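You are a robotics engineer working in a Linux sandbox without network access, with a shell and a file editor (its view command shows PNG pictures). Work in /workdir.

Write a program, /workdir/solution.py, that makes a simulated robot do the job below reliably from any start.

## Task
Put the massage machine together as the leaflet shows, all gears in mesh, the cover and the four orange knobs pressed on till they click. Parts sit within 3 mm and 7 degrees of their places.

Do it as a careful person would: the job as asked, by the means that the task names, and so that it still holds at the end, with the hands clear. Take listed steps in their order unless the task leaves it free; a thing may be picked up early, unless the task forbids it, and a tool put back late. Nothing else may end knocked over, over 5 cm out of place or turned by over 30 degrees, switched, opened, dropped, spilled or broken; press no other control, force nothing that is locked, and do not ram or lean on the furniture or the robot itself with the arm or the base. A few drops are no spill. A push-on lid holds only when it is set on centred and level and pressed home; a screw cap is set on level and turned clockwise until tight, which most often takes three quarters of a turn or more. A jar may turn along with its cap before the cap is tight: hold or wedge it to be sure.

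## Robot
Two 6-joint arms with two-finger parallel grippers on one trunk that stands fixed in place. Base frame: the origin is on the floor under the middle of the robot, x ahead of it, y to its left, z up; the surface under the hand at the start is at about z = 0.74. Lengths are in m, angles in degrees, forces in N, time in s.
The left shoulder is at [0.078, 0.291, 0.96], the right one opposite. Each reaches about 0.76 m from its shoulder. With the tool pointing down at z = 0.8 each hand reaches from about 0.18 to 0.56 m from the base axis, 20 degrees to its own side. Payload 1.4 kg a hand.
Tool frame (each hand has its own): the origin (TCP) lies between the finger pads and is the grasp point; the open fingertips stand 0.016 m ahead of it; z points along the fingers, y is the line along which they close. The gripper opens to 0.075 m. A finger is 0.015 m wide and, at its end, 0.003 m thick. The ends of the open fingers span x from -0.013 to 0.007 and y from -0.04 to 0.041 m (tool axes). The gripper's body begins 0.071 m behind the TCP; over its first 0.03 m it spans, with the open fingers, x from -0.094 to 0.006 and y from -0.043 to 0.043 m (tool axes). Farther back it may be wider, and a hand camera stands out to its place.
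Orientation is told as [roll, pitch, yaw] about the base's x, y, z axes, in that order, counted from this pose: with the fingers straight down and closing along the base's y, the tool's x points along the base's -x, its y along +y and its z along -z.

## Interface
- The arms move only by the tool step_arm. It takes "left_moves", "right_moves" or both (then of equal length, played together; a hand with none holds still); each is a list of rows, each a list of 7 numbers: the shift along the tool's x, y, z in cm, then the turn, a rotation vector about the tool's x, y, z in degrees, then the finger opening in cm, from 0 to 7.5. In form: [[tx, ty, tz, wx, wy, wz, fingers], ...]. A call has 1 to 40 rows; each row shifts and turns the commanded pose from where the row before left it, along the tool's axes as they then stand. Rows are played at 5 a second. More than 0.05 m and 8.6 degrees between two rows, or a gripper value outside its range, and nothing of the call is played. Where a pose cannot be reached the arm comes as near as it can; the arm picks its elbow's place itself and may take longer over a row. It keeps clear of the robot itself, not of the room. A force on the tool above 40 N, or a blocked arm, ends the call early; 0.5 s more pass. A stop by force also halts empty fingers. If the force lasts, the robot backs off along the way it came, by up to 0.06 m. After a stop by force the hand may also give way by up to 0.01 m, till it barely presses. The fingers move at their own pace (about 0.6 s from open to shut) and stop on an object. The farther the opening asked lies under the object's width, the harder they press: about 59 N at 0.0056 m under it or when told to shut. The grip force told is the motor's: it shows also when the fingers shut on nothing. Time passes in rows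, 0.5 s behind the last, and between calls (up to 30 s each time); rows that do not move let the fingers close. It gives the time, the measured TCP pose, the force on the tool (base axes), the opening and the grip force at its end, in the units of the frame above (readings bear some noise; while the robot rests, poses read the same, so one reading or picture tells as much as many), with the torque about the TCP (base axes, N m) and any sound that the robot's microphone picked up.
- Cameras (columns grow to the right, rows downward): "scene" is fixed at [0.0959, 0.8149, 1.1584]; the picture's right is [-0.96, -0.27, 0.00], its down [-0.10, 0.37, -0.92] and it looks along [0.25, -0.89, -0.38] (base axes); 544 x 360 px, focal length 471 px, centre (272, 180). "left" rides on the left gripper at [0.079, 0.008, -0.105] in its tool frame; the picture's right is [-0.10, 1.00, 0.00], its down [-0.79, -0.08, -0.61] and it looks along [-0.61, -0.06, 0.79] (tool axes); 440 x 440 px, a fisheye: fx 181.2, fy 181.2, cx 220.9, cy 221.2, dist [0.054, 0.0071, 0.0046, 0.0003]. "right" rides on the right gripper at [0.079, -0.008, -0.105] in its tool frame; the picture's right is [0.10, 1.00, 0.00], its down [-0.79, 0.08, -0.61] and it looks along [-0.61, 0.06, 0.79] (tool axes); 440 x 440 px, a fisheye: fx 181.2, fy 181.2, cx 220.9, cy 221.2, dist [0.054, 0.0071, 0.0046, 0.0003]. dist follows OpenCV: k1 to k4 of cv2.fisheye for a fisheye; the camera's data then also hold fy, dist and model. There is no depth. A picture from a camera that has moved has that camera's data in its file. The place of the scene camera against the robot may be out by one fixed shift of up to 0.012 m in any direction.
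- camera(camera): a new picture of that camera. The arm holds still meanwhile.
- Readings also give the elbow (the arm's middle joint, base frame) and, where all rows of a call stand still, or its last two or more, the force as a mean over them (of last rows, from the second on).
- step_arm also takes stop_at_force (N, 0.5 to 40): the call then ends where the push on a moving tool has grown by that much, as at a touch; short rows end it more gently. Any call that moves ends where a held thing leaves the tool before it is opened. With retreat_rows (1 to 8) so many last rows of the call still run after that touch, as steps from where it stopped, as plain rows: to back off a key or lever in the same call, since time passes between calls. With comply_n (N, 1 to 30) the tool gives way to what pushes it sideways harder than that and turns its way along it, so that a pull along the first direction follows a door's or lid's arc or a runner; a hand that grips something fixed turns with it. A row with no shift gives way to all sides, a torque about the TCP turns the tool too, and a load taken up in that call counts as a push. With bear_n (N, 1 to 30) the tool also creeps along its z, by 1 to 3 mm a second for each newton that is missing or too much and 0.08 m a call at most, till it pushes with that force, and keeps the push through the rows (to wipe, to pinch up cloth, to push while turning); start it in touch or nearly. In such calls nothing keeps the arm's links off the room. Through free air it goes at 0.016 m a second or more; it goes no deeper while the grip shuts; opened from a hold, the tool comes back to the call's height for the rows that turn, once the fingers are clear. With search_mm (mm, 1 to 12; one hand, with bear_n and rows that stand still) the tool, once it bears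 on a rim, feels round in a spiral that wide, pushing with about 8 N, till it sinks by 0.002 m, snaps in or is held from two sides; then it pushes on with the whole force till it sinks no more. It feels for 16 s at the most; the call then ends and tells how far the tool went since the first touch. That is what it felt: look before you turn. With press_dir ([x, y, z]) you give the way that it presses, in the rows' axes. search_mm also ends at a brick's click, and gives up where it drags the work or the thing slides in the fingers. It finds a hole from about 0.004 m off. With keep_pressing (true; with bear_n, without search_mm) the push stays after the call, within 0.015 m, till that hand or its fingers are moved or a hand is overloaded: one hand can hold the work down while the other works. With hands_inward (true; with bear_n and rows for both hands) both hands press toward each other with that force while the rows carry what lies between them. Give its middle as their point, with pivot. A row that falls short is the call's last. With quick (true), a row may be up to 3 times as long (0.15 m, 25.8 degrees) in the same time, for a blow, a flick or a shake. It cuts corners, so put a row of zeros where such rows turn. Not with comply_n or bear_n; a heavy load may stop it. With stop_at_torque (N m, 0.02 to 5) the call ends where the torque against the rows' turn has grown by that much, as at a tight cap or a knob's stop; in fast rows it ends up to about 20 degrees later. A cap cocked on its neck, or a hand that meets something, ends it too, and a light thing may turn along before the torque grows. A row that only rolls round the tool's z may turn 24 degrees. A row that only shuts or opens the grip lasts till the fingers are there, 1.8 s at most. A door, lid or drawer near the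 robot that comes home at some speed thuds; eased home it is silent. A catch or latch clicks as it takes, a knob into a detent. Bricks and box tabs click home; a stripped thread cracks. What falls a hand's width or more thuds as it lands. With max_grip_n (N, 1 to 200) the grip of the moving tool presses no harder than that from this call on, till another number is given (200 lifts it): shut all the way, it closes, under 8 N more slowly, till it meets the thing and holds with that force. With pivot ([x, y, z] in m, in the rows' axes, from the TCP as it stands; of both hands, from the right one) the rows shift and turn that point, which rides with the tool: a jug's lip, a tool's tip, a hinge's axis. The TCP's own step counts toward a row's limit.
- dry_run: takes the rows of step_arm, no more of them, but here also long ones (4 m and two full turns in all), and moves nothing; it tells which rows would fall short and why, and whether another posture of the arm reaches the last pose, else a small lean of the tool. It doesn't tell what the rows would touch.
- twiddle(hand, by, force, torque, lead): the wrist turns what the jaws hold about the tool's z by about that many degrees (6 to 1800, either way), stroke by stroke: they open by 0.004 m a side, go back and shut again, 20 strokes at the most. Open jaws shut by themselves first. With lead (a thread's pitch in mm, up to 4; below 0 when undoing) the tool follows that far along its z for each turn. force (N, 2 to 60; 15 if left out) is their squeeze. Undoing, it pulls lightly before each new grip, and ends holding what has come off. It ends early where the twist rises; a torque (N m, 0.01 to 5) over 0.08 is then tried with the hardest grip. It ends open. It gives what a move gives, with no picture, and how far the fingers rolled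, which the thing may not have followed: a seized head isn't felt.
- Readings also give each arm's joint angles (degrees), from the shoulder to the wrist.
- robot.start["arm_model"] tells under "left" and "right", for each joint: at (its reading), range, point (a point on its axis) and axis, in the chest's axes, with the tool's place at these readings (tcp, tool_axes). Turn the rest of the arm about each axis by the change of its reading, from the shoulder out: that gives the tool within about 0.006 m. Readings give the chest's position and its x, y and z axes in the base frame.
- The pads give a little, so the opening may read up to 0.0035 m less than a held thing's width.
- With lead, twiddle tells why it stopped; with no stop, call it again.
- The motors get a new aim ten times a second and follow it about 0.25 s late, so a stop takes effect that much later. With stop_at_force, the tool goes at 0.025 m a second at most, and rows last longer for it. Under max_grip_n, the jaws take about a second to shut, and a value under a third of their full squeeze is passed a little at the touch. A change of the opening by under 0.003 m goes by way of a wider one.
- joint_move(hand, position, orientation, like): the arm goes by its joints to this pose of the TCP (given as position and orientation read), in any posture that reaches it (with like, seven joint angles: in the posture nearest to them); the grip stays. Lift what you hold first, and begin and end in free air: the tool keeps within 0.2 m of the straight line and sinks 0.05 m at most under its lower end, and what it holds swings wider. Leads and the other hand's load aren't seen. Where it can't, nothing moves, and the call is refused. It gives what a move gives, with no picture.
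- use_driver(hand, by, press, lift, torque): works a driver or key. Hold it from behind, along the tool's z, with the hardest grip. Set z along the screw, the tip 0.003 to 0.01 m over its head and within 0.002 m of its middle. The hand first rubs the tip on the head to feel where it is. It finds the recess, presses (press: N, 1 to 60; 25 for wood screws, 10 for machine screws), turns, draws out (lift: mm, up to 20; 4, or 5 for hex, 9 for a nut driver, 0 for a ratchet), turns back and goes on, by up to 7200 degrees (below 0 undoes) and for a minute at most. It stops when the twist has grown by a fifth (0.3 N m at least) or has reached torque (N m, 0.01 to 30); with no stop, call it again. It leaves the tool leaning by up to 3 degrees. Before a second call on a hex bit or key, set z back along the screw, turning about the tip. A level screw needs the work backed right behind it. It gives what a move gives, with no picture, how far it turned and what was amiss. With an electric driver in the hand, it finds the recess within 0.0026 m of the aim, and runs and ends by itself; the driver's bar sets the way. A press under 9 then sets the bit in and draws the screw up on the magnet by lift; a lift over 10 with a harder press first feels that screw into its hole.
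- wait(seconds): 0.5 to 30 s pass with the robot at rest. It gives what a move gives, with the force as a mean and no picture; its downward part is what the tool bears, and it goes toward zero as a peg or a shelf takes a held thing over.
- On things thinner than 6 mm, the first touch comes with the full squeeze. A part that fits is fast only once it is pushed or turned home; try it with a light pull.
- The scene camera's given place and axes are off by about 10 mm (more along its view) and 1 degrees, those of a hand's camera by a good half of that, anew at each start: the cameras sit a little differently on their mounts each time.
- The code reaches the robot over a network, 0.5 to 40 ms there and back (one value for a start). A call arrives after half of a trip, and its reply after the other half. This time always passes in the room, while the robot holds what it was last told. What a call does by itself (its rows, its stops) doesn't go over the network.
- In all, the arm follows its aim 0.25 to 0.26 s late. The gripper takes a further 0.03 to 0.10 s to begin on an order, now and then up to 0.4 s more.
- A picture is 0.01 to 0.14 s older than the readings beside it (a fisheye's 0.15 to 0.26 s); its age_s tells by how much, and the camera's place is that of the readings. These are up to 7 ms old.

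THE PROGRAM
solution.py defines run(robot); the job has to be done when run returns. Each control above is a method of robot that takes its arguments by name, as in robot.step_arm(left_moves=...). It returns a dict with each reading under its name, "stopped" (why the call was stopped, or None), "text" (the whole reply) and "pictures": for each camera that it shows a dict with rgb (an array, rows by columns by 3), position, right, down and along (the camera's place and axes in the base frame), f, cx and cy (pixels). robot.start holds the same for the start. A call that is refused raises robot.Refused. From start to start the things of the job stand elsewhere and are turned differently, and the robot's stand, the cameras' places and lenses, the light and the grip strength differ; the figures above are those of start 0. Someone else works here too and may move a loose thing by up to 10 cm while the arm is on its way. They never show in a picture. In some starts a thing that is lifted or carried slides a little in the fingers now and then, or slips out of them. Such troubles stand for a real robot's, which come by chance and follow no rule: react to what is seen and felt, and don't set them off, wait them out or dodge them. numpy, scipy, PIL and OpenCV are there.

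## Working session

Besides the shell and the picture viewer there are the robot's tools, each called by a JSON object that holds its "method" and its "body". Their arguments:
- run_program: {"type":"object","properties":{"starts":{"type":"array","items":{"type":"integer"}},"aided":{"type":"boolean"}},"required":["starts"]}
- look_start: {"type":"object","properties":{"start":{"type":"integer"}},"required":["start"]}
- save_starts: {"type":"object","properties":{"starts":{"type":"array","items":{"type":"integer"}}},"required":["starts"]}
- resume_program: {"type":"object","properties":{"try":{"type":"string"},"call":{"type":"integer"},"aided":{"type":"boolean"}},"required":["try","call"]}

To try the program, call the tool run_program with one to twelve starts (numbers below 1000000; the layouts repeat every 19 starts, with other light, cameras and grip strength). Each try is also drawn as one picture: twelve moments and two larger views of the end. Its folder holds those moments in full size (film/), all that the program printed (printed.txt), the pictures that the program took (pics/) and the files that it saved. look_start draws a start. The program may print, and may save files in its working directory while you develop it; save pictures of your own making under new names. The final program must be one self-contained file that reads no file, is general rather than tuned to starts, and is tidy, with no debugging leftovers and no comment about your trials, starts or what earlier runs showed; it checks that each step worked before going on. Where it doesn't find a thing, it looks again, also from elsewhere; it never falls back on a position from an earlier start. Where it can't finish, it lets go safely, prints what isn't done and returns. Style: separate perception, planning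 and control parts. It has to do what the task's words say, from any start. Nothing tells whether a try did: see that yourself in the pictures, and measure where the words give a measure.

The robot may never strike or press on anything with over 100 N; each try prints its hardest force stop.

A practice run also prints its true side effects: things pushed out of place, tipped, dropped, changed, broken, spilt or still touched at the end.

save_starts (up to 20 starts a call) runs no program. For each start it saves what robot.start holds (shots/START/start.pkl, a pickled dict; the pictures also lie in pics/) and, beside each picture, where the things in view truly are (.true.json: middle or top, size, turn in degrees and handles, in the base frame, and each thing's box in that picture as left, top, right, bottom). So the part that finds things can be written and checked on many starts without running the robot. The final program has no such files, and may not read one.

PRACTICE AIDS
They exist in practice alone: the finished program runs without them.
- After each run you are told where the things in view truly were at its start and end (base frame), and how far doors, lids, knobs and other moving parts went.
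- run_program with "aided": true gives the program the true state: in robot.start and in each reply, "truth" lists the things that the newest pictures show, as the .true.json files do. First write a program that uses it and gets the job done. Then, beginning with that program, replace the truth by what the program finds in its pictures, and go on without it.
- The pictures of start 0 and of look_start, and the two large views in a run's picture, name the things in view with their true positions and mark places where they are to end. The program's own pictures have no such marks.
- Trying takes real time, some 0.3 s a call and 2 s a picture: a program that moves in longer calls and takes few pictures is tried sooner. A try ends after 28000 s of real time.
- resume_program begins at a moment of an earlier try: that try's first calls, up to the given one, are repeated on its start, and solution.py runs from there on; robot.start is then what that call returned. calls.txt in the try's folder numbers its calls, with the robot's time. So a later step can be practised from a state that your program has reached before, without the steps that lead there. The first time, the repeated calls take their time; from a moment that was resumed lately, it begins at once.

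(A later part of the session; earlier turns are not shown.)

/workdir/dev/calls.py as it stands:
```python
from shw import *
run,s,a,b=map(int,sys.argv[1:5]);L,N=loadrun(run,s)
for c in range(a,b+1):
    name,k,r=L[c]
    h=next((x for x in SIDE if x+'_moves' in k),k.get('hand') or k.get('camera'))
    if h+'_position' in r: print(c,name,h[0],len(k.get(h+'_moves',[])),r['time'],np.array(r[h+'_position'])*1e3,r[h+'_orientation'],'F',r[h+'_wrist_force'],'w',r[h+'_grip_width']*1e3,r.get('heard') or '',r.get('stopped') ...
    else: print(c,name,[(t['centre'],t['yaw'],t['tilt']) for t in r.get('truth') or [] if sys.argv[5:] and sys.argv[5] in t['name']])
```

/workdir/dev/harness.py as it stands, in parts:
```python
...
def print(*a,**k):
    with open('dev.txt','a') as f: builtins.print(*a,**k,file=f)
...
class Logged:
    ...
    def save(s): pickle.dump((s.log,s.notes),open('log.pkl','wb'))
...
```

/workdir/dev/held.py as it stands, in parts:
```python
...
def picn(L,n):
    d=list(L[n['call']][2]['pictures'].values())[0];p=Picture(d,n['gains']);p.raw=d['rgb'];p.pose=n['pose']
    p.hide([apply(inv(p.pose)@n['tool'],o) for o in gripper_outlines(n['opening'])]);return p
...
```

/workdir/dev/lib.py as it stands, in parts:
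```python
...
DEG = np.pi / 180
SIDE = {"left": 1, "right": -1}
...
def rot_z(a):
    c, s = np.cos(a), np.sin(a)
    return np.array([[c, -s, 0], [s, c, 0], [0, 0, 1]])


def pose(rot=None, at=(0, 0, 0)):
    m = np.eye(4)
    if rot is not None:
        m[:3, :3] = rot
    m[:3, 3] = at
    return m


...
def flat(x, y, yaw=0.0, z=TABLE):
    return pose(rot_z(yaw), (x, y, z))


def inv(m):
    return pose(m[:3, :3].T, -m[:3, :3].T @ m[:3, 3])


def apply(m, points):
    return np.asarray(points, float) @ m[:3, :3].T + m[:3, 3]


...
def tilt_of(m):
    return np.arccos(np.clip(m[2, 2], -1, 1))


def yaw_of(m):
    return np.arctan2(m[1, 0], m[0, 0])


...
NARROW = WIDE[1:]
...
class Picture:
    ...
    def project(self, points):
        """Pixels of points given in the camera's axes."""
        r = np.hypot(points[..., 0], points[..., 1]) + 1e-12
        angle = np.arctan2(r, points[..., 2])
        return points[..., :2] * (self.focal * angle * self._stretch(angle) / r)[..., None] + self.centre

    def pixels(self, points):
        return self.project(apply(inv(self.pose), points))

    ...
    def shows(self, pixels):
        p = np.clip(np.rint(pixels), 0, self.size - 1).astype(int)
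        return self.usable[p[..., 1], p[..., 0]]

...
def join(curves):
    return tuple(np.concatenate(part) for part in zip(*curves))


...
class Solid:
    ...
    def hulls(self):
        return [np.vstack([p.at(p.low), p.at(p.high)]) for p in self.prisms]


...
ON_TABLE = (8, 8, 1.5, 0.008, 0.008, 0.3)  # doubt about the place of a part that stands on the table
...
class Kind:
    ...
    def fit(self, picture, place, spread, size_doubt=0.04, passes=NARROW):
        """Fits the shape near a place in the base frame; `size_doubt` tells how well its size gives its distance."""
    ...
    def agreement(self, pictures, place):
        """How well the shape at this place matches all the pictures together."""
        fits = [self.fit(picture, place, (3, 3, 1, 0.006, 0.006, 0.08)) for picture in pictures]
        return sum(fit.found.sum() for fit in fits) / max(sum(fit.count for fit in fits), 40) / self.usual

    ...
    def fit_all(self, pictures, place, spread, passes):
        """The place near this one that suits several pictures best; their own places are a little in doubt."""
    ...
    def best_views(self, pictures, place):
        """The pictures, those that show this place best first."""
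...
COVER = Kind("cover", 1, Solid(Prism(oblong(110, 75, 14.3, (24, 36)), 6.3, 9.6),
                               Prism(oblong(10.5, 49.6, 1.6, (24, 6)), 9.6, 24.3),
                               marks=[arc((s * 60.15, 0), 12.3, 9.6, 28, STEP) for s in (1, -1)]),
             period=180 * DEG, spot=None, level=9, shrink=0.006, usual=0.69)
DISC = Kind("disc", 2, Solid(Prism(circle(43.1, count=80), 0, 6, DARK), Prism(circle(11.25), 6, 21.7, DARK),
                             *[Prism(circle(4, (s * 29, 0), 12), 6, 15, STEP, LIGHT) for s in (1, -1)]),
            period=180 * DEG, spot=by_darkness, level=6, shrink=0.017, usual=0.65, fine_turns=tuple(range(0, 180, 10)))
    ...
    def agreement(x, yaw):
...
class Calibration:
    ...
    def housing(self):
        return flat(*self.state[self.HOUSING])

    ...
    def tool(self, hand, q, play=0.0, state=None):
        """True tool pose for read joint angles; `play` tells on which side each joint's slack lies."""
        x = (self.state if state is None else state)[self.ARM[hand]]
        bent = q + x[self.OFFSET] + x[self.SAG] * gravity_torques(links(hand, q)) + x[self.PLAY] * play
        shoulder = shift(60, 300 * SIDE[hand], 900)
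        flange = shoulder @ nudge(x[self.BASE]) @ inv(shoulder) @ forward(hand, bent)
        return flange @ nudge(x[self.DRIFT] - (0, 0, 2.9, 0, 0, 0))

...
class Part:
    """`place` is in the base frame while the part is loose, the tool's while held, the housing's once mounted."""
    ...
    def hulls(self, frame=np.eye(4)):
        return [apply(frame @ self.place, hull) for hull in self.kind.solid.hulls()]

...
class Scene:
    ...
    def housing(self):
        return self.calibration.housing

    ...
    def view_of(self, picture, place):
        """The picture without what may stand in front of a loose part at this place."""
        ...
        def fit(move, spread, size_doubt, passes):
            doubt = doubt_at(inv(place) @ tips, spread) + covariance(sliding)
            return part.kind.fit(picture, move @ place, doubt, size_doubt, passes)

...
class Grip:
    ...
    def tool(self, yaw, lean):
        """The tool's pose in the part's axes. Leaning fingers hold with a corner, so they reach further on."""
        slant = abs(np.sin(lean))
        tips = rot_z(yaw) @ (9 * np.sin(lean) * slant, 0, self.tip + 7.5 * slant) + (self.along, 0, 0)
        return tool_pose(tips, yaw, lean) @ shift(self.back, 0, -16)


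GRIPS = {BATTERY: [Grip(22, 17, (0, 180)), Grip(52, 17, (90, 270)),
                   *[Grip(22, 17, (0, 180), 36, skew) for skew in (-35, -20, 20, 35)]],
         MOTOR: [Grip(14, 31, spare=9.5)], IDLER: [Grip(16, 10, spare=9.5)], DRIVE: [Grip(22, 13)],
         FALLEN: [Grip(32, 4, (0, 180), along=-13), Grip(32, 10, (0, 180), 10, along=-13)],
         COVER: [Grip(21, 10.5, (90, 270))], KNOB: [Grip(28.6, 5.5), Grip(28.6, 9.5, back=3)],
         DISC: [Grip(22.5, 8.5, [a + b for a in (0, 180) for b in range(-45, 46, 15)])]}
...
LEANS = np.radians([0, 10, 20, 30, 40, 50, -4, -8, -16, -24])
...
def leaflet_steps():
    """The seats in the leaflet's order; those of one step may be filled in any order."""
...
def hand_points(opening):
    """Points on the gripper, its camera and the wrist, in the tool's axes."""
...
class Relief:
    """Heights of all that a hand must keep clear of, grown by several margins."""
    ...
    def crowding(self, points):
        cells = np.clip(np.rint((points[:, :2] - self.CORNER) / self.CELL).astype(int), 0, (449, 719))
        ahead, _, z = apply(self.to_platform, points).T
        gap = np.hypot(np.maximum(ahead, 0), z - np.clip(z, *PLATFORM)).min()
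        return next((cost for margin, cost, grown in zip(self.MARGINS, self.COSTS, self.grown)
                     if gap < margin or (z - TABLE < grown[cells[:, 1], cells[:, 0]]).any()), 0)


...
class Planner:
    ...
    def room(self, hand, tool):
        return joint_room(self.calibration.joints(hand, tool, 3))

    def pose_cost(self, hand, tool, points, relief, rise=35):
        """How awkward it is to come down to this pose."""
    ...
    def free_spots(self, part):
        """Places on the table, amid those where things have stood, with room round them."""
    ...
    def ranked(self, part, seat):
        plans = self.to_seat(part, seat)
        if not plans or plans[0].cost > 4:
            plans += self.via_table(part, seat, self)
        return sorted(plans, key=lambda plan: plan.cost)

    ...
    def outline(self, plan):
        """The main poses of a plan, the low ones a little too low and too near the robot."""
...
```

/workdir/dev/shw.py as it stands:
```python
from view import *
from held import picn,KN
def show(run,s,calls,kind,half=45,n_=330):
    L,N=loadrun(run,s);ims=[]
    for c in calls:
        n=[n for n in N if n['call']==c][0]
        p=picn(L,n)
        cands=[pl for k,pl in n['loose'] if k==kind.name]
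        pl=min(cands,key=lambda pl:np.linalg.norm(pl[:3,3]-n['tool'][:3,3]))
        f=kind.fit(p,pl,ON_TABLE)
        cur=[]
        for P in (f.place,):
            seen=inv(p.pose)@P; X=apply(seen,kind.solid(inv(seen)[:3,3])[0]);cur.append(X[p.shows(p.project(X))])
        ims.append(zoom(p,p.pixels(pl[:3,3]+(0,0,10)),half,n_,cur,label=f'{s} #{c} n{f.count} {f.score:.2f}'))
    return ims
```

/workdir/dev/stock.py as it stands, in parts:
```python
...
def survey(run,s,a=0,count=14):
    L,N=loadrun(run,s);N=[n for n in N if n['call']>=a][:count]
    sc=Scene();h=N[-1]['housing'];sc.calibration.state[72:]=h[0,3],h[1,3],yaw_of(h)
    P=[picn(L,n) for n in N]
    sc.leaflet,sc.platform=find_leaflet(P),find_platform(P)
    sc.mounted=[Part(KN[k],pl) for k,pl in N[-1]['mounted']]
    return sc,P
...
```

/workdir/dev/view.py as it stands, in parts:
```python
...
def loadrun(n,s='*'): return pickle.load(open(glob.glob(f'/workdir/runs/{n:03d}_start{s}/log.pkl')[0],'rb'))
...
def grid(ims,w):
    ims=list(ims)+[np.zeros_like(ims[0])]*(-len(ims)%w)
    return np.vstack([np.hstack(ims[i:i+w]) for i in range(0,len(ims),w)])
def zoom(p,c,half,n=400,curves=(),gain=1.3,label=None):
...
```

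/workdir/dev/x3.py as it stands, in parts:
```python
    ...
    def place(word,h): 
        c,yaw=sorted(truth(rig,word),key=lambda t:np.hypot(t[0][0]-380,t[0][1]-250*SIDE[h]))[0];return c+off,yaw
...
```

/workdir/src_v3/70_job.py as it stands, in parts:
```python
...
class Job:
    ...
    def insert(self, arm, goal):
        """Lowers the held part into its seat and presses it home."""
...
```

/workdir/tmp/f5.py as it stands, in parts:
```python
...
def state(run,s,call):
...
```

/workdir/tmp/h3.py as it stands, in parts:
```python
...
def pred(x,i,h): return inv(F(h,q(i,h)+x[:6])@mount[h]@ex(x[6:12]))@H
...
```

```bash
cd /workdir; sed -n '/^#354/,$p' runs/032_start13/dev.txt | cut -c1-200 | head -70
```

```text
#354 t778 PICK disc right lean 0 heading -42 width 22.5 cost 1.3 
  #356 loose True [428.7 -65.2] 91 true-est [ 0.2  0.2  0.6 82.7  0. ]
  #356 trim [-0.6  0.2 -1.8] -> [-0.6  0.2 -1.8] [ 0.1 -0.1  1.5] n 0
  #357 trim [-1.5 -0.9 -0.2] -> [-1.5 -0.9 -0.2] [ 0.4 -0.  -0.2] n 0
  #357 at grasp [ 0.5 -1.6] z -0.2
  #359 gripped True w22.1 [-0.3  0.3 23.9]
  #362 look est [ 2.  -1.  27.5 -0.4 -0.4 -0.6] true [ 1.1 -2.  27.8 86.1  1. ] F [-1.6 -3.  -0.6] w22.1
  #362 held est [ 1.8 -1.  27.6 -0.8  0.  -0.6] true [ 1.1 -2.  27.8 86.1  1. ] F [-1.6 -3.  -0.6] w22.1
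  #364 look est [-1.4  0.6 13.  -0.1  0.2 -0.1] true [-1.9  0.  12.8 87.1  1. ] F [-0.9 -3.2  0.4] w22.1
  #364 held est [-1.4  0.6 13.2 -0.1  0.2 -0.2] true [-1.9  0.  12.8 87.1  1. ] F [-0.9 -3.2  0.4] w22.1
  #367 trim [ 0.6  1.3 -1.8] -> [-0.9 -0.8 -5.7] [-0.5  0.1 -1. ] n 3
  #369 bear6 est [ 1.4 -0.4  0.  -0.2 -0.6  1. ] true  F [-4.3 -5.7  1.1] w22.1
  #370 look est [ 0.4 -0.1  0.3 -0.  -0.4  1. ] true [-0.9 -1.  -0.2 88.1  1. ] F [-4.3 -5.7  1.1] w22.1
  #370 home? disc [ 0.3  0.1  0.5 -0.2 -0.1 -3.8] true [-0.9 -1.  -0.2 88.1  1. ]
DONE disc [-0.   0.1 -0.4 -0.   0.3  0.4] true [ 0.1  0.  -0.2 88.1  0. ]
  #376 loose True [262.2 180. ] 94 true-est [-0.5  0.2 -0.2 -2.7  0. ]
#376 t810 PICK disc right lean 20 heading 107 width 22.5 cost 2.2 
  #378 loose True [262.3 179.7] 95 true-est [-0.8  0.1 -0.3 -3.5  0. ]
  #380 trim [4.1 4.3 2.4] -> [ 0.   1.  -2.8] [ 0.1 -0.4 -0.2] n 2
  #382 trim [ 0.2 -0.6  0.6] -> [ 0.2 -0.6  0.6] [ 0.  -0.  -0.2] n 0
  #382 at grasp [ 0.4 -0. ] z 0.6
  #384 gripped True w21.6 [ 5.2  0.5 26.6]
  #387 look est [ 0.  -2.2 28.9 -0.1  0.5  0.5] true [-0.1 -2.  28.8 -1.6  0. ] F [0.1 0.2 1.6] w21.3
  #387 held est [ 0.1 -2.1 28.8  0.   0.3 -0. ] true [-0.1 -2.  28.8 -1.6  0. ] F [0.1 0.2 1.6] w21.3
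  #389 look est [-0.3 -1.2 12.6 -0.1  0.5 -0.1] true [-1.1 -1.  12.8 -1.6  1. ] F [0.  1.  1.8] w21.3
  #389 held est [-0.2 -1.1 12.5  0.1  0.1 -0.5] true [-1.1 -1.  12.8 -1.6  1. ] F [0.  1.  1.8] w21.3
  #392 trim [-1.   0.2 -2.5] -> [-1.1 -1.3 -5. ] [ 0.3 -0.1  0.5] n 3
  #394 bear6 est [ 0.6 -0.3 -0.6 -0.  -0.2 -0.6] true  F [-1.4 -1.4  0. ] w21.3
  #395 look est [ 0.3 -0.3 -1.1  0.  -0.2 -0.6] true [-0.1  0.  -0.2 -1.6  1. ] F [-1.4 -1.4  0. ] w21.3
  #395 home? disc [ 0.1 -0.4 -1.7 -0.4 -0.2 -1.9] true [-0.1  0.  -0.2 -1.6  1. ]
DONE disc [-0.  -0.2 -1.2  0.  -0.2 -1.1] true [-0.1  0.  -0.2 -1.6  0. ]
ALL DONE
```

```bash
cd /workdir; sed -n '/^#413/,$p' runs/032_start9/dev.txt | cut -c1-200 | head -90
```

```text
#413 t870 PICK knob right lean -24 heading 135 width 28.6 cost 8.0 
  #415 loose True [464.3 -87.8] 0 true-est [   0.    -0.2    0.4 -156.     0. ]
  #415 trim [-1.4 -0.7 -1.1] -> [-1.4 -0.7 -1.1] [-0.3 -0.1 -0.1] n 0
  #416 trim [-1.3 -1.1 -1.4] -> [-1.3 -1.1 -1.4] [-0.5 -0.  -0.2] n 0
  #416 at grasp [-0.7  1.6] z -1.4
  #418 gripped True w27.4 [-9.9 -0.  25.2]
  #422 look est [ 0.5 -2.2 28.7 -0.1  0.3 -0.1] true [   0.    -3.    28.8 -150.1    1. ] F [-6.6 -1.2 -0.1] w27.4
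  #422 held est [ 0.3 -2.2 26.7 -0.2  0.2 -0.1] true [   0.    -3.    28.8 -150.1    1. ] F [-6.6 -1.2 -0.1] w27.4
  #422 disc turn -179.9 -> 178.6 true-est [-0.9 -0.9 -0.2  1.4  0. ]
  #424 look est [ 0.2 -1.5 11.9 -0.  -0.  -0.1] true [   0.    -2.2   14.8 -149.6    1. ] F [ 1.  -0.8  1.1] w27.4
  #424 held est [ 0.2 -1.7 10.9 -0.1 -0.1 -0.2] true [   0.    -2.2   14.8 -149.6    1. ] F [ 1.  -0.8  1.1] w27.4
  #424 disc turn 178.6 -> 178.9 true-est [-0.9 -0.9 -0.2  1.1  0. ]
  #426 trim [-1.8 -0.3 -2.1] -> [ 0.2  0.1 -4. ] [-0.4  0.1 -0.3] n 2
  #428 bear6 est [-1.1  1.3 -4.8 -1.   0.2  0.1] true  F [-0.6 -0.6  0.5] w27.4
  #429 look est [-1.   0.2 -5.4 -1.   0.1  0.1] true [  -0.9   -0.3   -2.2 -149.9    1. ] F [-0.6 -0.6  0.5] w27.4
  #429 home? knob [ 0.7 -0.6 -4.8  0.1  0.1  0. ] true [  -0.9   -0.3   -2.2 -149.9    1. ]
PRESS 10
  #433 trim [0.6 1.  1.3] -> [0.6 1.  1.3] [-0.2  0.  -0.3] n 0
PRESS 18
  #438 trim [ 0.5 -0.   0.3] -> [ 0.5 -0.   0.3] [-0.1  0.  -0. ] n 0
PRESS 28
  #443 trim [0.5 1.3 0.8] -> [0.5 1.3 0.8] [-0.  -0.1 -0.1] n 0
  #444 t925.3 step_arm {'bear_n': 28} {'heard': 'pop'}
DONE knob None true [  -7.3   16.9    0.8 -128.9    0. ]
Trying again, because the knob has left its seat.
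STRAYS knob [('table', '', [24.0, -132.0, 0.0], 0), ('table', '', [89.0, -131.0, 0.0], 0), ('astray', '', [-38.0, 16.0, 69.0], 0)]
stock [('kno', 379, -141), ('kno', 383, -206), ('kno', 524, -74), ('bat', 694, -260), ('mot', 366, 57), ('idl', 449, 68), ('idl', 708, -387), ('kno', 577, 175)] housing [ 510.2 -112.1] -88 missing []
  #480 loose True [523.9 -72.7] 0 true-est [ 0.5  1.2 -2.   7.   0. ]
#480 t1001 PICK knob right lean 20 heading -30 width 28.6 cost 2.5 
  #482 loose True [523.2 -72.7] 0 true-est [ 0.6  1.8 -1.9  7.   0. ]
  #483 trim [-0.3 -2.4 -4.3] -> [-0.2  0.8 -6.2] [-0.3  0.6 -0.1] n 1
  #484 trim [ 0.1 -0.5  0.8] -> [ 0.1 -0.5  0.8] [-0.   0.   0.2] n 0
  #484 at grasp [-0.6 -0.4] z 0.8
  #486 gripped True w27.4 [ 4.9 -0.4 23.8]
  #489 look est [ 0.6 -2.  27.4  0.4  0.1 -0. ] true [-4.  -2.2 24.8  7.1  0. ] F [-6.  -3.  -1.1] w27.4
  #489 held est [ 0.6 -2.1 27.4  0.4  0.1 -0. ] true [-4.  -2.2 24.8  7.1  0. ] F [-6.  -3.  -1.1] w27.4
  #489 disc turn 178.9 -> 178.9 true-est [-0.9 -0.9 -0.2 32.1  0. ]
  #491 look est [-0.2 -0.2 15.1 -0.3 -0.  -0. ] true [-3.9 -0.2 12.8  7.1  0. ] F [0.2 0.4 2.4] w27.4
  #491 held est [-0.2 -0.2 15.1 -0.3 -0.  -0. ] true [-3.9 -0.2 12.8  7.1  0. ] F [0.2 0.4 2.4] w27.4
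  #491 disc turn 178.9 -> 178.9 true-est [-0.9 -0.9 -0.2 32.1  0. ]
  #491 trim [-0.3  0.2  2.1] -> [-0.3  0.2  2.1] [ 0.2 -0.2 -0.1] n 0
  #493 bear6 est [ 1.2 -1.5  1.1  0.1  0.  -0.1] true  F [-1.5 -1.1  0.5] w27.4
  #494 look est [ 0.8 -1.9  1.   0.2 -0.  -0. ] true [-2.9 -1.3 -1.2  7.1  0. ] F [-1.5 -1.1  0.5] w27.4
  #494 home? knob [ 0.   0.3  0.2 -0.1  0.   0. ] true [-2.9 -1.3 -1.2  7.1  0. ]
PRESS 10
  #498 trim [ 0.1 -1.1  1.8] -> [ 0.1 -1.1  1.8] [ 0. -0. -0.] n 0
  #499 t1033.2 step_arm {'bear_n': 10} {'heard': 'snap'}
ALL DONE
```

```bash
cd /workdir/dev; export OMP_NUM_THREADS=1 OPENBLAS_NUM_THREADS=1; cat > ../tmp/q5.py <<'E'
import sys;sys.path.insert(0,'/workdir/dev')
from stock import *
L,N=loadrun(32,13)
a=[n['call'] for n in N if 315<n['call']<357];print(a)
n=[n for n in N if n['call']==354][0];pl=[p for k,p in n['loose'] if k=='disc' and p[2,3]>770][0]
sc,P=survey(32,13,a[-16])
V=DISC.best_views([sc.view_of(p,pl) for p in P],pl)[:4]+[picn(L,n)]
ims=[]
for p in V:
    seen=DISC.fit(p,pl,(1,1,1,.01,.01,.01)).seen;X=apply(seen,DISC.solid(inv(seen)[:3,3])[0]);X=X[p.shows(p.project(X))]
    ims.append(zoom(p,p.pixels(pl[:3,3]+(0,0,10)),65*181/np.linalg.norm(seen[:3,3]),300,[X],gain=1.5))
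save(grid(ims,5))
for t in range(0,180,10):
    q=pl@pose(rot_z(t*DEG));r=DISC.fit_all(V[:4],q,(8,8,8,.15,.15,.2),NARROW);r=DISC.fit_all(V[:4],r,(3,3,3,.07,.07,.1),NARROW)
    print(t,'%.3f %.3f'%(DISC.agreement(V[:4],q),DISC.agreement(V[:4],r)),round(yaw_of(r)/DEG),'%.1f'%(tilt_of(r)/DEG),['%.2f'%DISC.fit(p,q,ON_TABLE).score for p in V])
E
python ../tmp/q5.py
```

```text
[316, 324, 325, 328, 330, 332, 334, 336, 338, 341, 343, 345, 347, 349, 351, 354, 356]
0 0.883 0.884 96 0.4 ['0.58', '0.56', '0.53', '0.61', '0.62']
10 0.879 0.881 106 0.4 ['0.59', '0.56', '0.54', '0.60', '0.61']
20 0.871 0.884 116 0.4 ['0.58', '0.56', '0.54', '0.58', '0.61']
30 0.876 0.875 125 0.4 ['0.58', '0.56', '0.55', '0.58', '0.62']
40 0.875 0.893 139 0.5 ['0.59', '0.58', '0.54', '0.59', '0.62']
50 0.884 0.898 140 0.4 ['0.60', '0.58', '0.54', '0.59', '0.63']
60 0.917 0.920 150 0.4 ['0.63', '0.57', '0.58', '0.60', '0.64']
70 0.997 1.130 174 0.4 ['0.62', '0.62', '0.58', '0.76', '0.66']
80 1.123 1.131 174 0.5 ['0.74', '0.73', '0.69', '0.76', '0.74']
90 1.059 1.130 174 0.5 ['0.62', '0.73', '0.63', '0.76', '0.75']
100 0.918 0.924 -163 0.4 ['0.60', '0.60', '0.60', '0.61', '0.64']
110 0.922 0.925 -163 0.4 ['0.60', '0.60', '0.61', '0.60', '0.61']
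120 0.894 0.905 -145 0.4 ['0.58', '0.56', '0.57', '0.61', '0.62']
130 0.902 0.906 -139 0.3 ['0.59', '0.57', '0.58', '0.61', '0.62']
140 0.875 0.884 -127 0.4 ['0.58', '0.55', '0.55', '0.59', '0.63']
150 0.860 0.868 -114 0.4 ['0.58', '0.56', '0.52', '0.57', '0.60']
160 0.871 0.878 -106 0.4 ['0.59', '0.55', '0.53', '0.58', '0.63']
170 0.863 0.869 -97 0.5 ['0.57', '0.56', '0.53', '0.58', '0.62']
```

View /workdir/tmp/a.png

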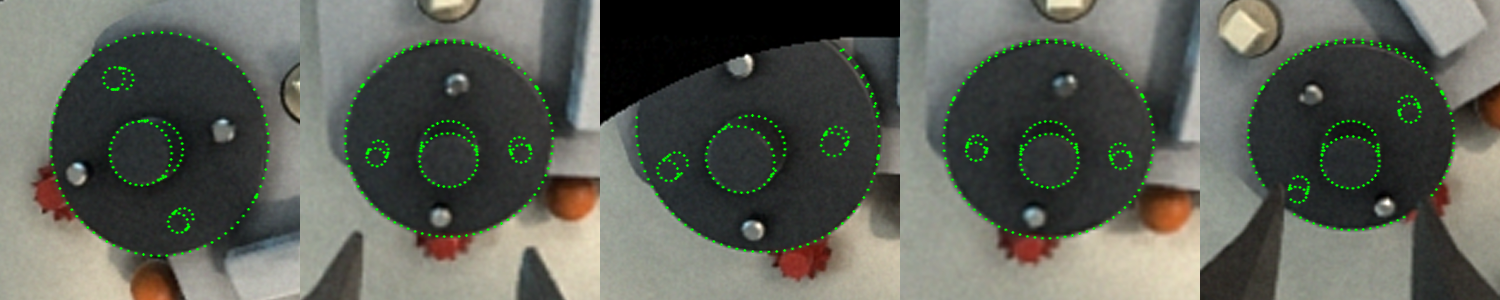

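```bash
cd /workdir/dev; export OMP_NUM_THREADS=1 OPENBLAS_NUM_THREADS=1; grep -n "stock\|dry_run" ../runs/032_start7/dev.txt | cut -c1-330 | sed -n 1,14p; grep -n "stock\|dry_run" ../runs/032_start10/dev.txt | cut -c1-330 | sed -n 1,12p;  cat > ../tmp/q6.py <<'E'
import sys;sys.path.insert(0,'/workdir/dev')
from stock import *
ims=[]
for s,a in ((7,136),(10,88),(5,128)):
    L,N=loadrun(32,s);N=[n for n in N if n['call']>=a][:14];print([n['call'] for n in N])
    for i in (2,4,7,8,10,13):
        ims.append(cv2.resize(np.array(picn(L,N[i]).raw),(300,300)))
save(grid(ims,6))
E
python ../tmp/q6.py
```

```text
2:stock [('bat', 609, -70), ('mot', 631, 104), ('idl', 493, 170), ('idl', 593, -145), ('dri', 613, 13), ('dri', 716, -434), ('cov', 471, -445), ('dis', 372, 87), ('dis', 488, 22), ('kno', 397, -17), ('kno', 328, -4), ('kno', 318, -120), ('kno', 312, -176)] housing [ 450.6 -205.2] -88 missing []
79:stock [('cov', 445, -28), ('bat', 611, -69), ('mot', 629, 104), ('idl', 491, 170), ('idl', 593, -144), ('dis', 372, 88), ('kno', 328, -4), ('kno', 317, -120), ('kno', 311, -177), ('kno', 262, 535)] housing [ 488.  -159.8] -94 missing ['disc']
81:stock [('cov', 445, -28), ('bat', 609, -68), ('mot', 631, 104), ('idl', 492, 170), ('idl', 592, -145), ('dis', 372, 88), ('kno', 328, -4), ('kno', 317, -120), ('kno', 310, -176), ('kno', 262, 535)] housing [ 487.9 -159.8] -94 missing ['disc']
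83:stock [('cov', 445, -28), ('bat', 610, -68), ('mot', 631, 104), ('idl', 492, 170), ('idl', 592, -144), ('dis', 372, 88), ('kno', 328, -4), ('kno', 318, -119), ('kno', 311, -175), ('kno', 262, 536)] housing [ 488.  -159.6] -94 missing ['disc']
86:stock [('cov', 445, -27), ('bat', 610, -67), ('mot', 632, 105), ('idl', 493, 171), ('idl', 594, -143), ('dis', 372, 88), ('kno', 328, -4), ('kno', 312, -177), ('kno', 319, -121), ('kno', 264, 538)] housing [ 488.  -158.9] -94 missing ['disc']
88:stock [('cov', 445, -27), ('bat', 610, -67), ('mot', 630, 106), ('idl', 493, 171), ('idl', 593, -143), ('dis', 371, 88), ('kno', 329, -4), ('kno', 319, -121), ('kno', 312, -177), ('kno', 264, 538)] housing [ 488.  -158.9] -94 missing ['disc']
90:stock [('cov', 445, -27), ('bat', 610, -67), ('mot', 632, 105), ('idl', 493, 171), ('idl', 592, -143), ('dis', 371, 89), ('kno', 329, -4), ('kno', 319, -120), ('kno', 310, -175), ('kno', 265, 537)] housing [ 488.1 -158.8] -94 missing ['disc']
93:stock [('cov', 445, -27), ('bat', 608, -70), ('mot', 630, 105), ('idl', 493, 170), ('idl', 594, -143), ('dis', 373, 88), ('kno', 330, -3), ('kno', 319, -120), ('kno', 313, -176), ('kno', 260, 536)] housing [ 487.9 -159. ] -94 missing ['disc']
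95:stock [('cov', 445, -27), ('bat', 610, -71), ('mot', 631, 105), ('idl', 493, 170), ('idl', 592, -146), ('dis', 373, 88), ('kno', 329, -4), ('kno', 318, -121), ('kno', 312, -177), ('kno', 261, 536)] housing [ 489.6 -159.1] -94 missing ['disc']
97:stock [('cov', 445, -28), ('bat', 609, -70), ('mot', 631, 105), ('idl', 494, 169), ('idl', 592, -145), ('dis', 372, 88), ('kno', 328, -4), ('kno', 317, -120), ('kno', 311, -176), ('kno', 262, 536)] housing [ 488.7 -159.2] -94 missing ['disc']
100:stock [('cov', 445, -27), ('bat', 608, -70), ('mot', 631, 104), ('idl', 493, 169), ('idl', 592, -144), ('dis', 372, 88), ('kno', 330, -3), ('kno', 319, -120), ('kno', 312, -174), ('kno', 263, 535)] housing [ 488.2 -159.2] -94 missing ['disc']
102:stock [('cov', 445, -28), ('bat', 609, -70), ('mot', 630, 105), ('idl', 493, 169), ('idl', 593, -145), ('dis', 372, 88), ('kno', 329, -4), ('kno', 319, -120), ('kno', 311, -175), ('kno', 263, 535)] housing [ 488.1 -159.3] -94 missing ['disc']
104:stock [('bat', 608, -70), ('mot', 630, 104), ('idl', 492, 169), ('idl', 592, -145), ('dis', 372, 88), ('kno', 329, -4), ('kno', 316, -120), ('kno', 310, -176), ('kno', 263, 535)] housing [ 488.  -159.3] -94 missing ['cover', 'disc']
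107:stock [('bat', 608, -69), ('mot', 630, 103), ('idl', 491, 169), ('idl', 592, -144), ('dis', 372, 89), ('kno', 328, -3), ('kno', 318, -120), ('kno', 311, -176), ('kno', 264, 534)] housing [ 487.8 -159.3] -94 missing ['cover', 'disc']
2:stock [('bat', 534, -242), ('mot', 545, 1), ('idl', 428, 274), ('idl', 483, -172), ('dri', 590, -86), ('dri', 584, 272), ('cov', 341, -296), ('dis', 305, 212), ('dis', 424, 179), ('kno', 588, 197), ('kno', 275, -118), ('kno', 285, -43), ('kno', 290, 59)] housing [404.2 -10.6] -90 missing []
53:stock [('bat', 533, -241), ('mot', 545, 3), ('idl', 426, 273), ('idl', 482, -171), ('dis', 423, 180), ('dis', 304, 213), ('kno', 586, 198)] housing [403.8 -10.1] -90 missing ['cover', 'knob']
55:stock [('bat', 536, -242), ('mot', 546, 3), ('idl', 427, 273), ('idl', 486, -172), ('dis', 304, 213), ('dis', 423, 180), ('kno', 586, 198)] housing [405.1  -9.8] -90 missing ['cover', 'knob']
57:stock [('bat', 538, -242), ('mot', 546, 3), ('idl', 427, 273), ('idl', 486, -172), ('dis', 305, 213), ('dis', 423, 180), ('kno', 586, 199)] housing [406.  -9.] -90 missing ['cover', 'knob']
60:stock [('bat', 536, -241), ('mot', 546, 3), ('idl', 428, 275), ('idl', 485, -171), ('dis', 425, 179), ('dis', 306, 213), ('kno', 588, 198), ('kno', 188, 339)] housing [405.4  -9.3] -90 missing ['cover', 'knob']
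62:stock [('bat', 537, -242), ('mot', 547, 3), ('idl', 428, 275), ('idl', 486, -172), ('dis', 425, 179), ('dis', 306, 213), ('kno', 589, 197), ('kno', 218, 311)] housing [405.4  -9.7] -90 missing ['cover', 'knob']
64:stock [('bat', 535, -241), ('mot', 547, 4), ('idl', 428, 275), ('idl', 485, -171), ('dis', 305, 213), ('dis', 424, 180), ('kno', 589, 197)] housing [405.5  -9.7] -90 missing ['cover', 'knob']
67:stock [('cov', 275, -24), ('bat', 538, -241), ('mot', 547, 3), ('idl', 429, 274), ('idl', 485, -172), ('dis', 426, 179), ('dis', 306, 213), ('kno', 587, 198)] housing [405.6  -9.8] -90 missing ['knob']
69:stock [('bat', 537, -242), ('mot', 547, 2), ('idl', 429, 274), ('idl', 485, -172), ('dis', 426, 179), ('dis', 307, 213), ('kno', 589, 198)] housing [405.8 -10.1] -90 missing ['cover', 'knob']
71:stock [('bat', 537, -242), ('mot', 548, 3), ('idl', 429, 274), ('idl', 486, -172), ('dis', 307, 213), ('dis', 425, 180), ('kno', 588, 198)] housing [406.7  -8.9] -90 missing ['cover', 'knob']
74:stock [('bat', 537, -243), ('mot', 548, 2), ('idl', 428, 275), ('idl', 486, -172), ('dis', 425, 180), ('dis', 306, 213), ('kno', 588, 197)] housing [406.3  -9.8] -90 missing ['cover', 'knob']
76:stock [('bat', 538, -242), ('mot', 548, 3), ('idl', 428, 275), ('idl', 488, -172), ('dis', 425, 180), ('dis', 307, 213), ('kno', 588, 198)] housing [407.1  -9.3] -90 missing ['cover', 'knob']
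[139, 140, 143, 145, 147, 149, 151, 153, 156, 158, 160, 162, 164, 166]
[91, 92, 95, 97, 99, 101, 103, 105, 108, 110, 112, 114, 116, 118]
[131, 132, 135, 137, 139, 141, 143, 145, 148, 150, 152, 154, 156, 158]
```

View /workdir/tmp/a.png

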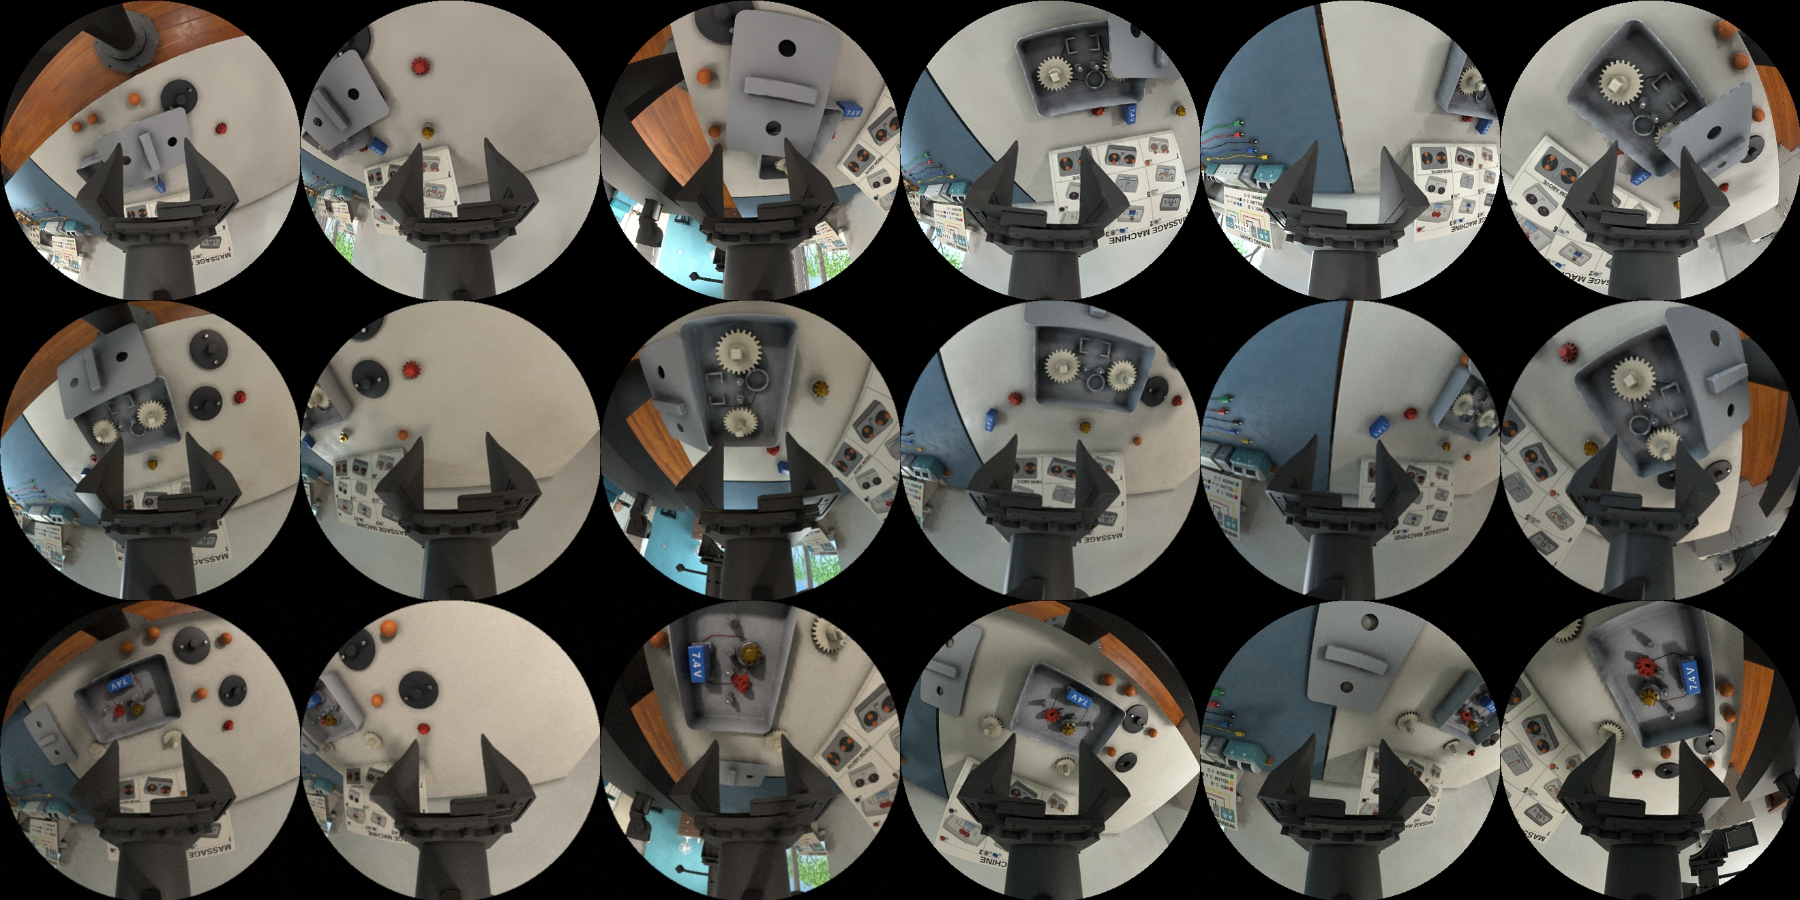

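```bash
cd /workdir/dev; export OMP_NUM_THREADS=1 OPENBLAS_NUM_THREADS=1; cat > ../tmp/q7.py <<'E'
import sys;sys.path.insert(0,'/workdir/dev')
from stock import *
def scene_at(run,s,pred):
    L,N=loadrun(run,s);n=[n for n in N if pred(n)][0]
    sc,P=survey(run,s,0)
    h=n['housing'];sc.calibration.state[72:]=h[0,3],h[1,3],yaw_of(h)
    sc.mounted=[Part(KN[k],pl) for k,pl in n['mounted']];sc.loose=[Part(KN[k],pl) for k,pl in n['loose']]
    for k,pl in N[14]['loose']: sc.footing+=list(np.vstack(Part(KN[k],pl).hulls())[:,:2])
    return sc,N
if __name__=='__main__':
  for s in (7,10):
    sc,N=scene_at(32,s,lambda n:any(k=='cover' and tilt_of(pl)>.1 for k,pl in n['loose']))
    pickle.dump(sc,open(f'/workdir/tmp/sc{s}.pkl','wb')) if 0 else None
    part=[p for p in sc.loose if p.kind is COVER][0];pl=Planner(sc);rel=Relief(sc,part);g=GRIPS[COVER][0]
    print(s,part.place)
    for hand,yaw in itertools.product(SIDE,g.yaws):
        print(hand,round(yaw/DEG),' '.join('%d:%.1f/%.0f[%s]'%(l/DEG,rel.crowding(apply(part.place@g.tool(yaw,l),hand_points(g.wide))),pl.room(hand,part.place@g.tool(yaw,l))/DEG,','.join('%.0f'%pl.pose_cost(hand,sc.housing@flat(0,0,t,43.7)@g.tool(yaw,l),hand_points(g.ajar),rel) for t in (0,np.pi))) for l in LEANS))
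    print(len(pl.free_spots(part)))
E
python ../tmp/q7.py
```

```text
7 [[  0.18  -0.98  -0.06 444.69]
 [  0.94   0.15   0.29 -27.71]
 [ -0.28  -0.11   0.95 781.68]
 [  0.     0.     0.     1.  ]]
left 90 0:0.3/-32[inf,inf] 10:0.0/-36[inf,inf] 20:0.0/-41[inf,inf] 29:0.0/-46[inf,inf] 40:0.0/-57[inf,inf] 50:0.0/-57[1,inf] -4:0.3/-30[inf,inf] -8:0.3/-29[inf,inf] -16:0.3/-26[inf,inf] -24:0.3/-25[inf,inf]
left 270 0:0.3/36[inf,inf] 10:0.3/55[inf,inf] 20:0.3/69[inf,inf] 29:0.0/69[inf,inf] 40:0.0/59[inf,inf] 50:0.0/52[inf,1] -4:0.3/25[inf,inf] -8:0.0/11[inf,inf] -16:0.0/-57[inf,inf] -24:0.0/-57[inf,inf]
right 90 0:0.3/-6[1,inf] 10:0.0/-8[0,inf] 20:0.0/-57[0,inf] 29:0.0/-57[0,inf] 40:0.0/-57[0,inf] 50:0.0/-57[0,inf] -4:0.3/-5[2,inf] -8:0.3/-5[inf,inf] -16:0.3/-4[inf,inf] -24:0.3/-5[inf,inf]
right 270 0:0.3/-57[inf,1] 10:0.3/16[inf,0] 20:0.3/31[inf,0] 29:0.0/44[inf,0] 40:0.0/42[inf,0] 50:0.0/34[inf,0] -4:0.3/-57[inf,2] -8:0.0/-57[inf,inf] -16:0.0/-57[inf,inf] -24:0.0/-57[inf,inf]
2
10 [[ -0.     0.9   -0.43 274.89]
 [ -1.    -0.    -0.   -24.2 ]
 [ -0.     0.43   0.9  757.55]
 [  0.     0.     0.     1.  ]]
left 90 0:inf/59[1,inf] 10:inf/56[0,inf] 20:inf/46[0,inf] 29:inf/35[0,inf] 40:inf/25[0,inf] 50:inf/15[0,inf] -4:inf/60[2,inf] -8:inf/58[inf,inf] -16:1.0/51[inf,inf] -24:0.0/44[inf,inf]
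left 270 0:inf/10[inf,1] 10:inf/7[inf,0] 20:3.0/3[inf,0] 29:0.3/-1[inf,0] 40:0.0/-6[inf,0] 50:0.0/-11[inf,0] -4:inf/12[inf,2] -8:inf/13[inf,inf] -16:inf/15[inf,inf] -24:inf/16[inf,inf]
right 90 0:inf/50[0,inf] 10:inf/45[0,inf] 20:inf/40[0,inf] 29:inf/36[0,inf] 40:inf/26[0,inf] 50:inf/16[0,inf] -4:inf/53[1,inf] -8:inf/56[inf,inf] -16:1.0/58[inf,inf] -24:0.0/50[inf,inf]
right 270 0:inf/8[inf,0] 10:inf/4[inf,0] 20:3.0/-0[inf,0] 29:0.3/-5[inf,0] 40:0.0/-10[inf,0] 50:0.0/-16[inf,0] -4:inf/9[inf,1] -8:inf/10[inf,inf] -16:inf/13[inf,inf] -24:inf/15[inf,inf]
26
```

```bash
cd /workdir/dev; export OMP_NUM_THREADS=1 OPENBLAS_NUM_THREADS=1; cat > ../tmp/q8.py <<'E'
import sys;sys.path.insert(0,'/workdir/tmp')
from q7 import *
for s in (7,10):
    sc,N=scene_at(32,s,lambda n:any(k=='cover' and tilt_of(pl)>.1 for k,pl in n['loose']))
    part=[p for p in sc.loose if p.kind is COVER][0];pl=Planner(sc)
    seat=leaflet_steps()[5][0]
    R=pl.ranked(part,seat)
    print(s,[(p.hand,round(p.lean/DEG),round(p.cost,1),bool(p.stops)) for p in R])
    for p in R[:3]: print([round(pl.room(p.hand,t)/DEG) for t in pl.outline(p)])
E
python ../tmp/q8.py; python calls.py 32 7 222 232 | cut -c1-250;  grep -c dry_run ../runs/032_start7/calls.txt; grep dry_run ../runs/032_start7/calls.txt | tail -3 | cut -c1-200
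```

```text
7 [('right', 20, np.float64(1.5), False), ('right', 10, np.float64(2.4), False), ('right', 30, np.float64(2.7), False), ('right', 40, np.float64(4.9), False), ('right', 50, np.float64(7.6), False), ('left', 50, np.float64(7.9), False)]
[20, 33, 20, -42, -42, -42]
[5, 19, 5, -40, -40, -40]
[34, 46, 34, -57, -45, -57]
10 [('right', -24, np.float64(3.6), True), ('right', -24, np.float64(3.6), True), ('right', -24, np.float64(3.6), True), ('right', -24, np.float64(3.6), True), ('right', -24, np.float64(3.6), True), ('right', -24, np.float64(3.6), True), ('right', -24, np.float64(3.6), True), ('right', -24, np.float64(3.6), True), ('right', -24, np.float64(3.6), True), ('right', -24, np.float64(3.6), True), ('right', -24, np.float64(3.8), True), ('right', -16, np.float64(4.4), True), ('right', -16, np.float64(4.4), True), ('right', -16, np.float64(4.4), True), ('right', -16, np.float64(4.4), True), ('right', -16, np.float64(4.4), True), ('right', -16, np.float64(4.4), True), ('right', -16, np.float64(4.4), True), ('right', -16, np.float64(4.4), True), ('right', -16, np.float64(4.4), True), ('right', -16, np.float64(4.4), True), ('right', -16, np.float64(4.4), True), ('right', -16, np.float64(4.4), True), ('right', -24, np.float64(4.7), True), ('left', 20, np.float64(6.8), False)]
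[39, 52, 39, 18, 30, 18]
[39, 52, 39, 41, 50, 41]
[39, 52, 39, 18, 30, 18]
222 camera []
223 step_arm r 15 476.0 [ 276.4 -421.2  951.4] [0.0, -1.3, 1.3] F [4.5, -1.0, 2.5] w 75.0  
224 camera []
225 camera []
226 step_arm l 20 483.2 [401.5  10.4 938.7] [0.0, -5.0, -18.4] F [-4.3, 3.5, -2.7] w 75.0  
227 camera []
228 step_arm l 13 487.4 [452.8  37.  901.6] [0.0, -4.9, -69.1] F [4.1, -2.3, 1.4] w 75.0  
229 camera []
230 step_arm l 12 491.3 [540.  161.  907.2] [-0.1, -13.5, -25.1] F [7.4, -2.8, 1.0] w 75.0  
231 camera []
232 step_arm l 10 494.8 [584.1  47.1 878. ] [-1.4, -29.9, -1.0] F [5.0, -1.6, 0.5] w 75.0  
9
102 206.9 s dry_run
124 235.3 s dry_run
134 251.6 s dry_run
```

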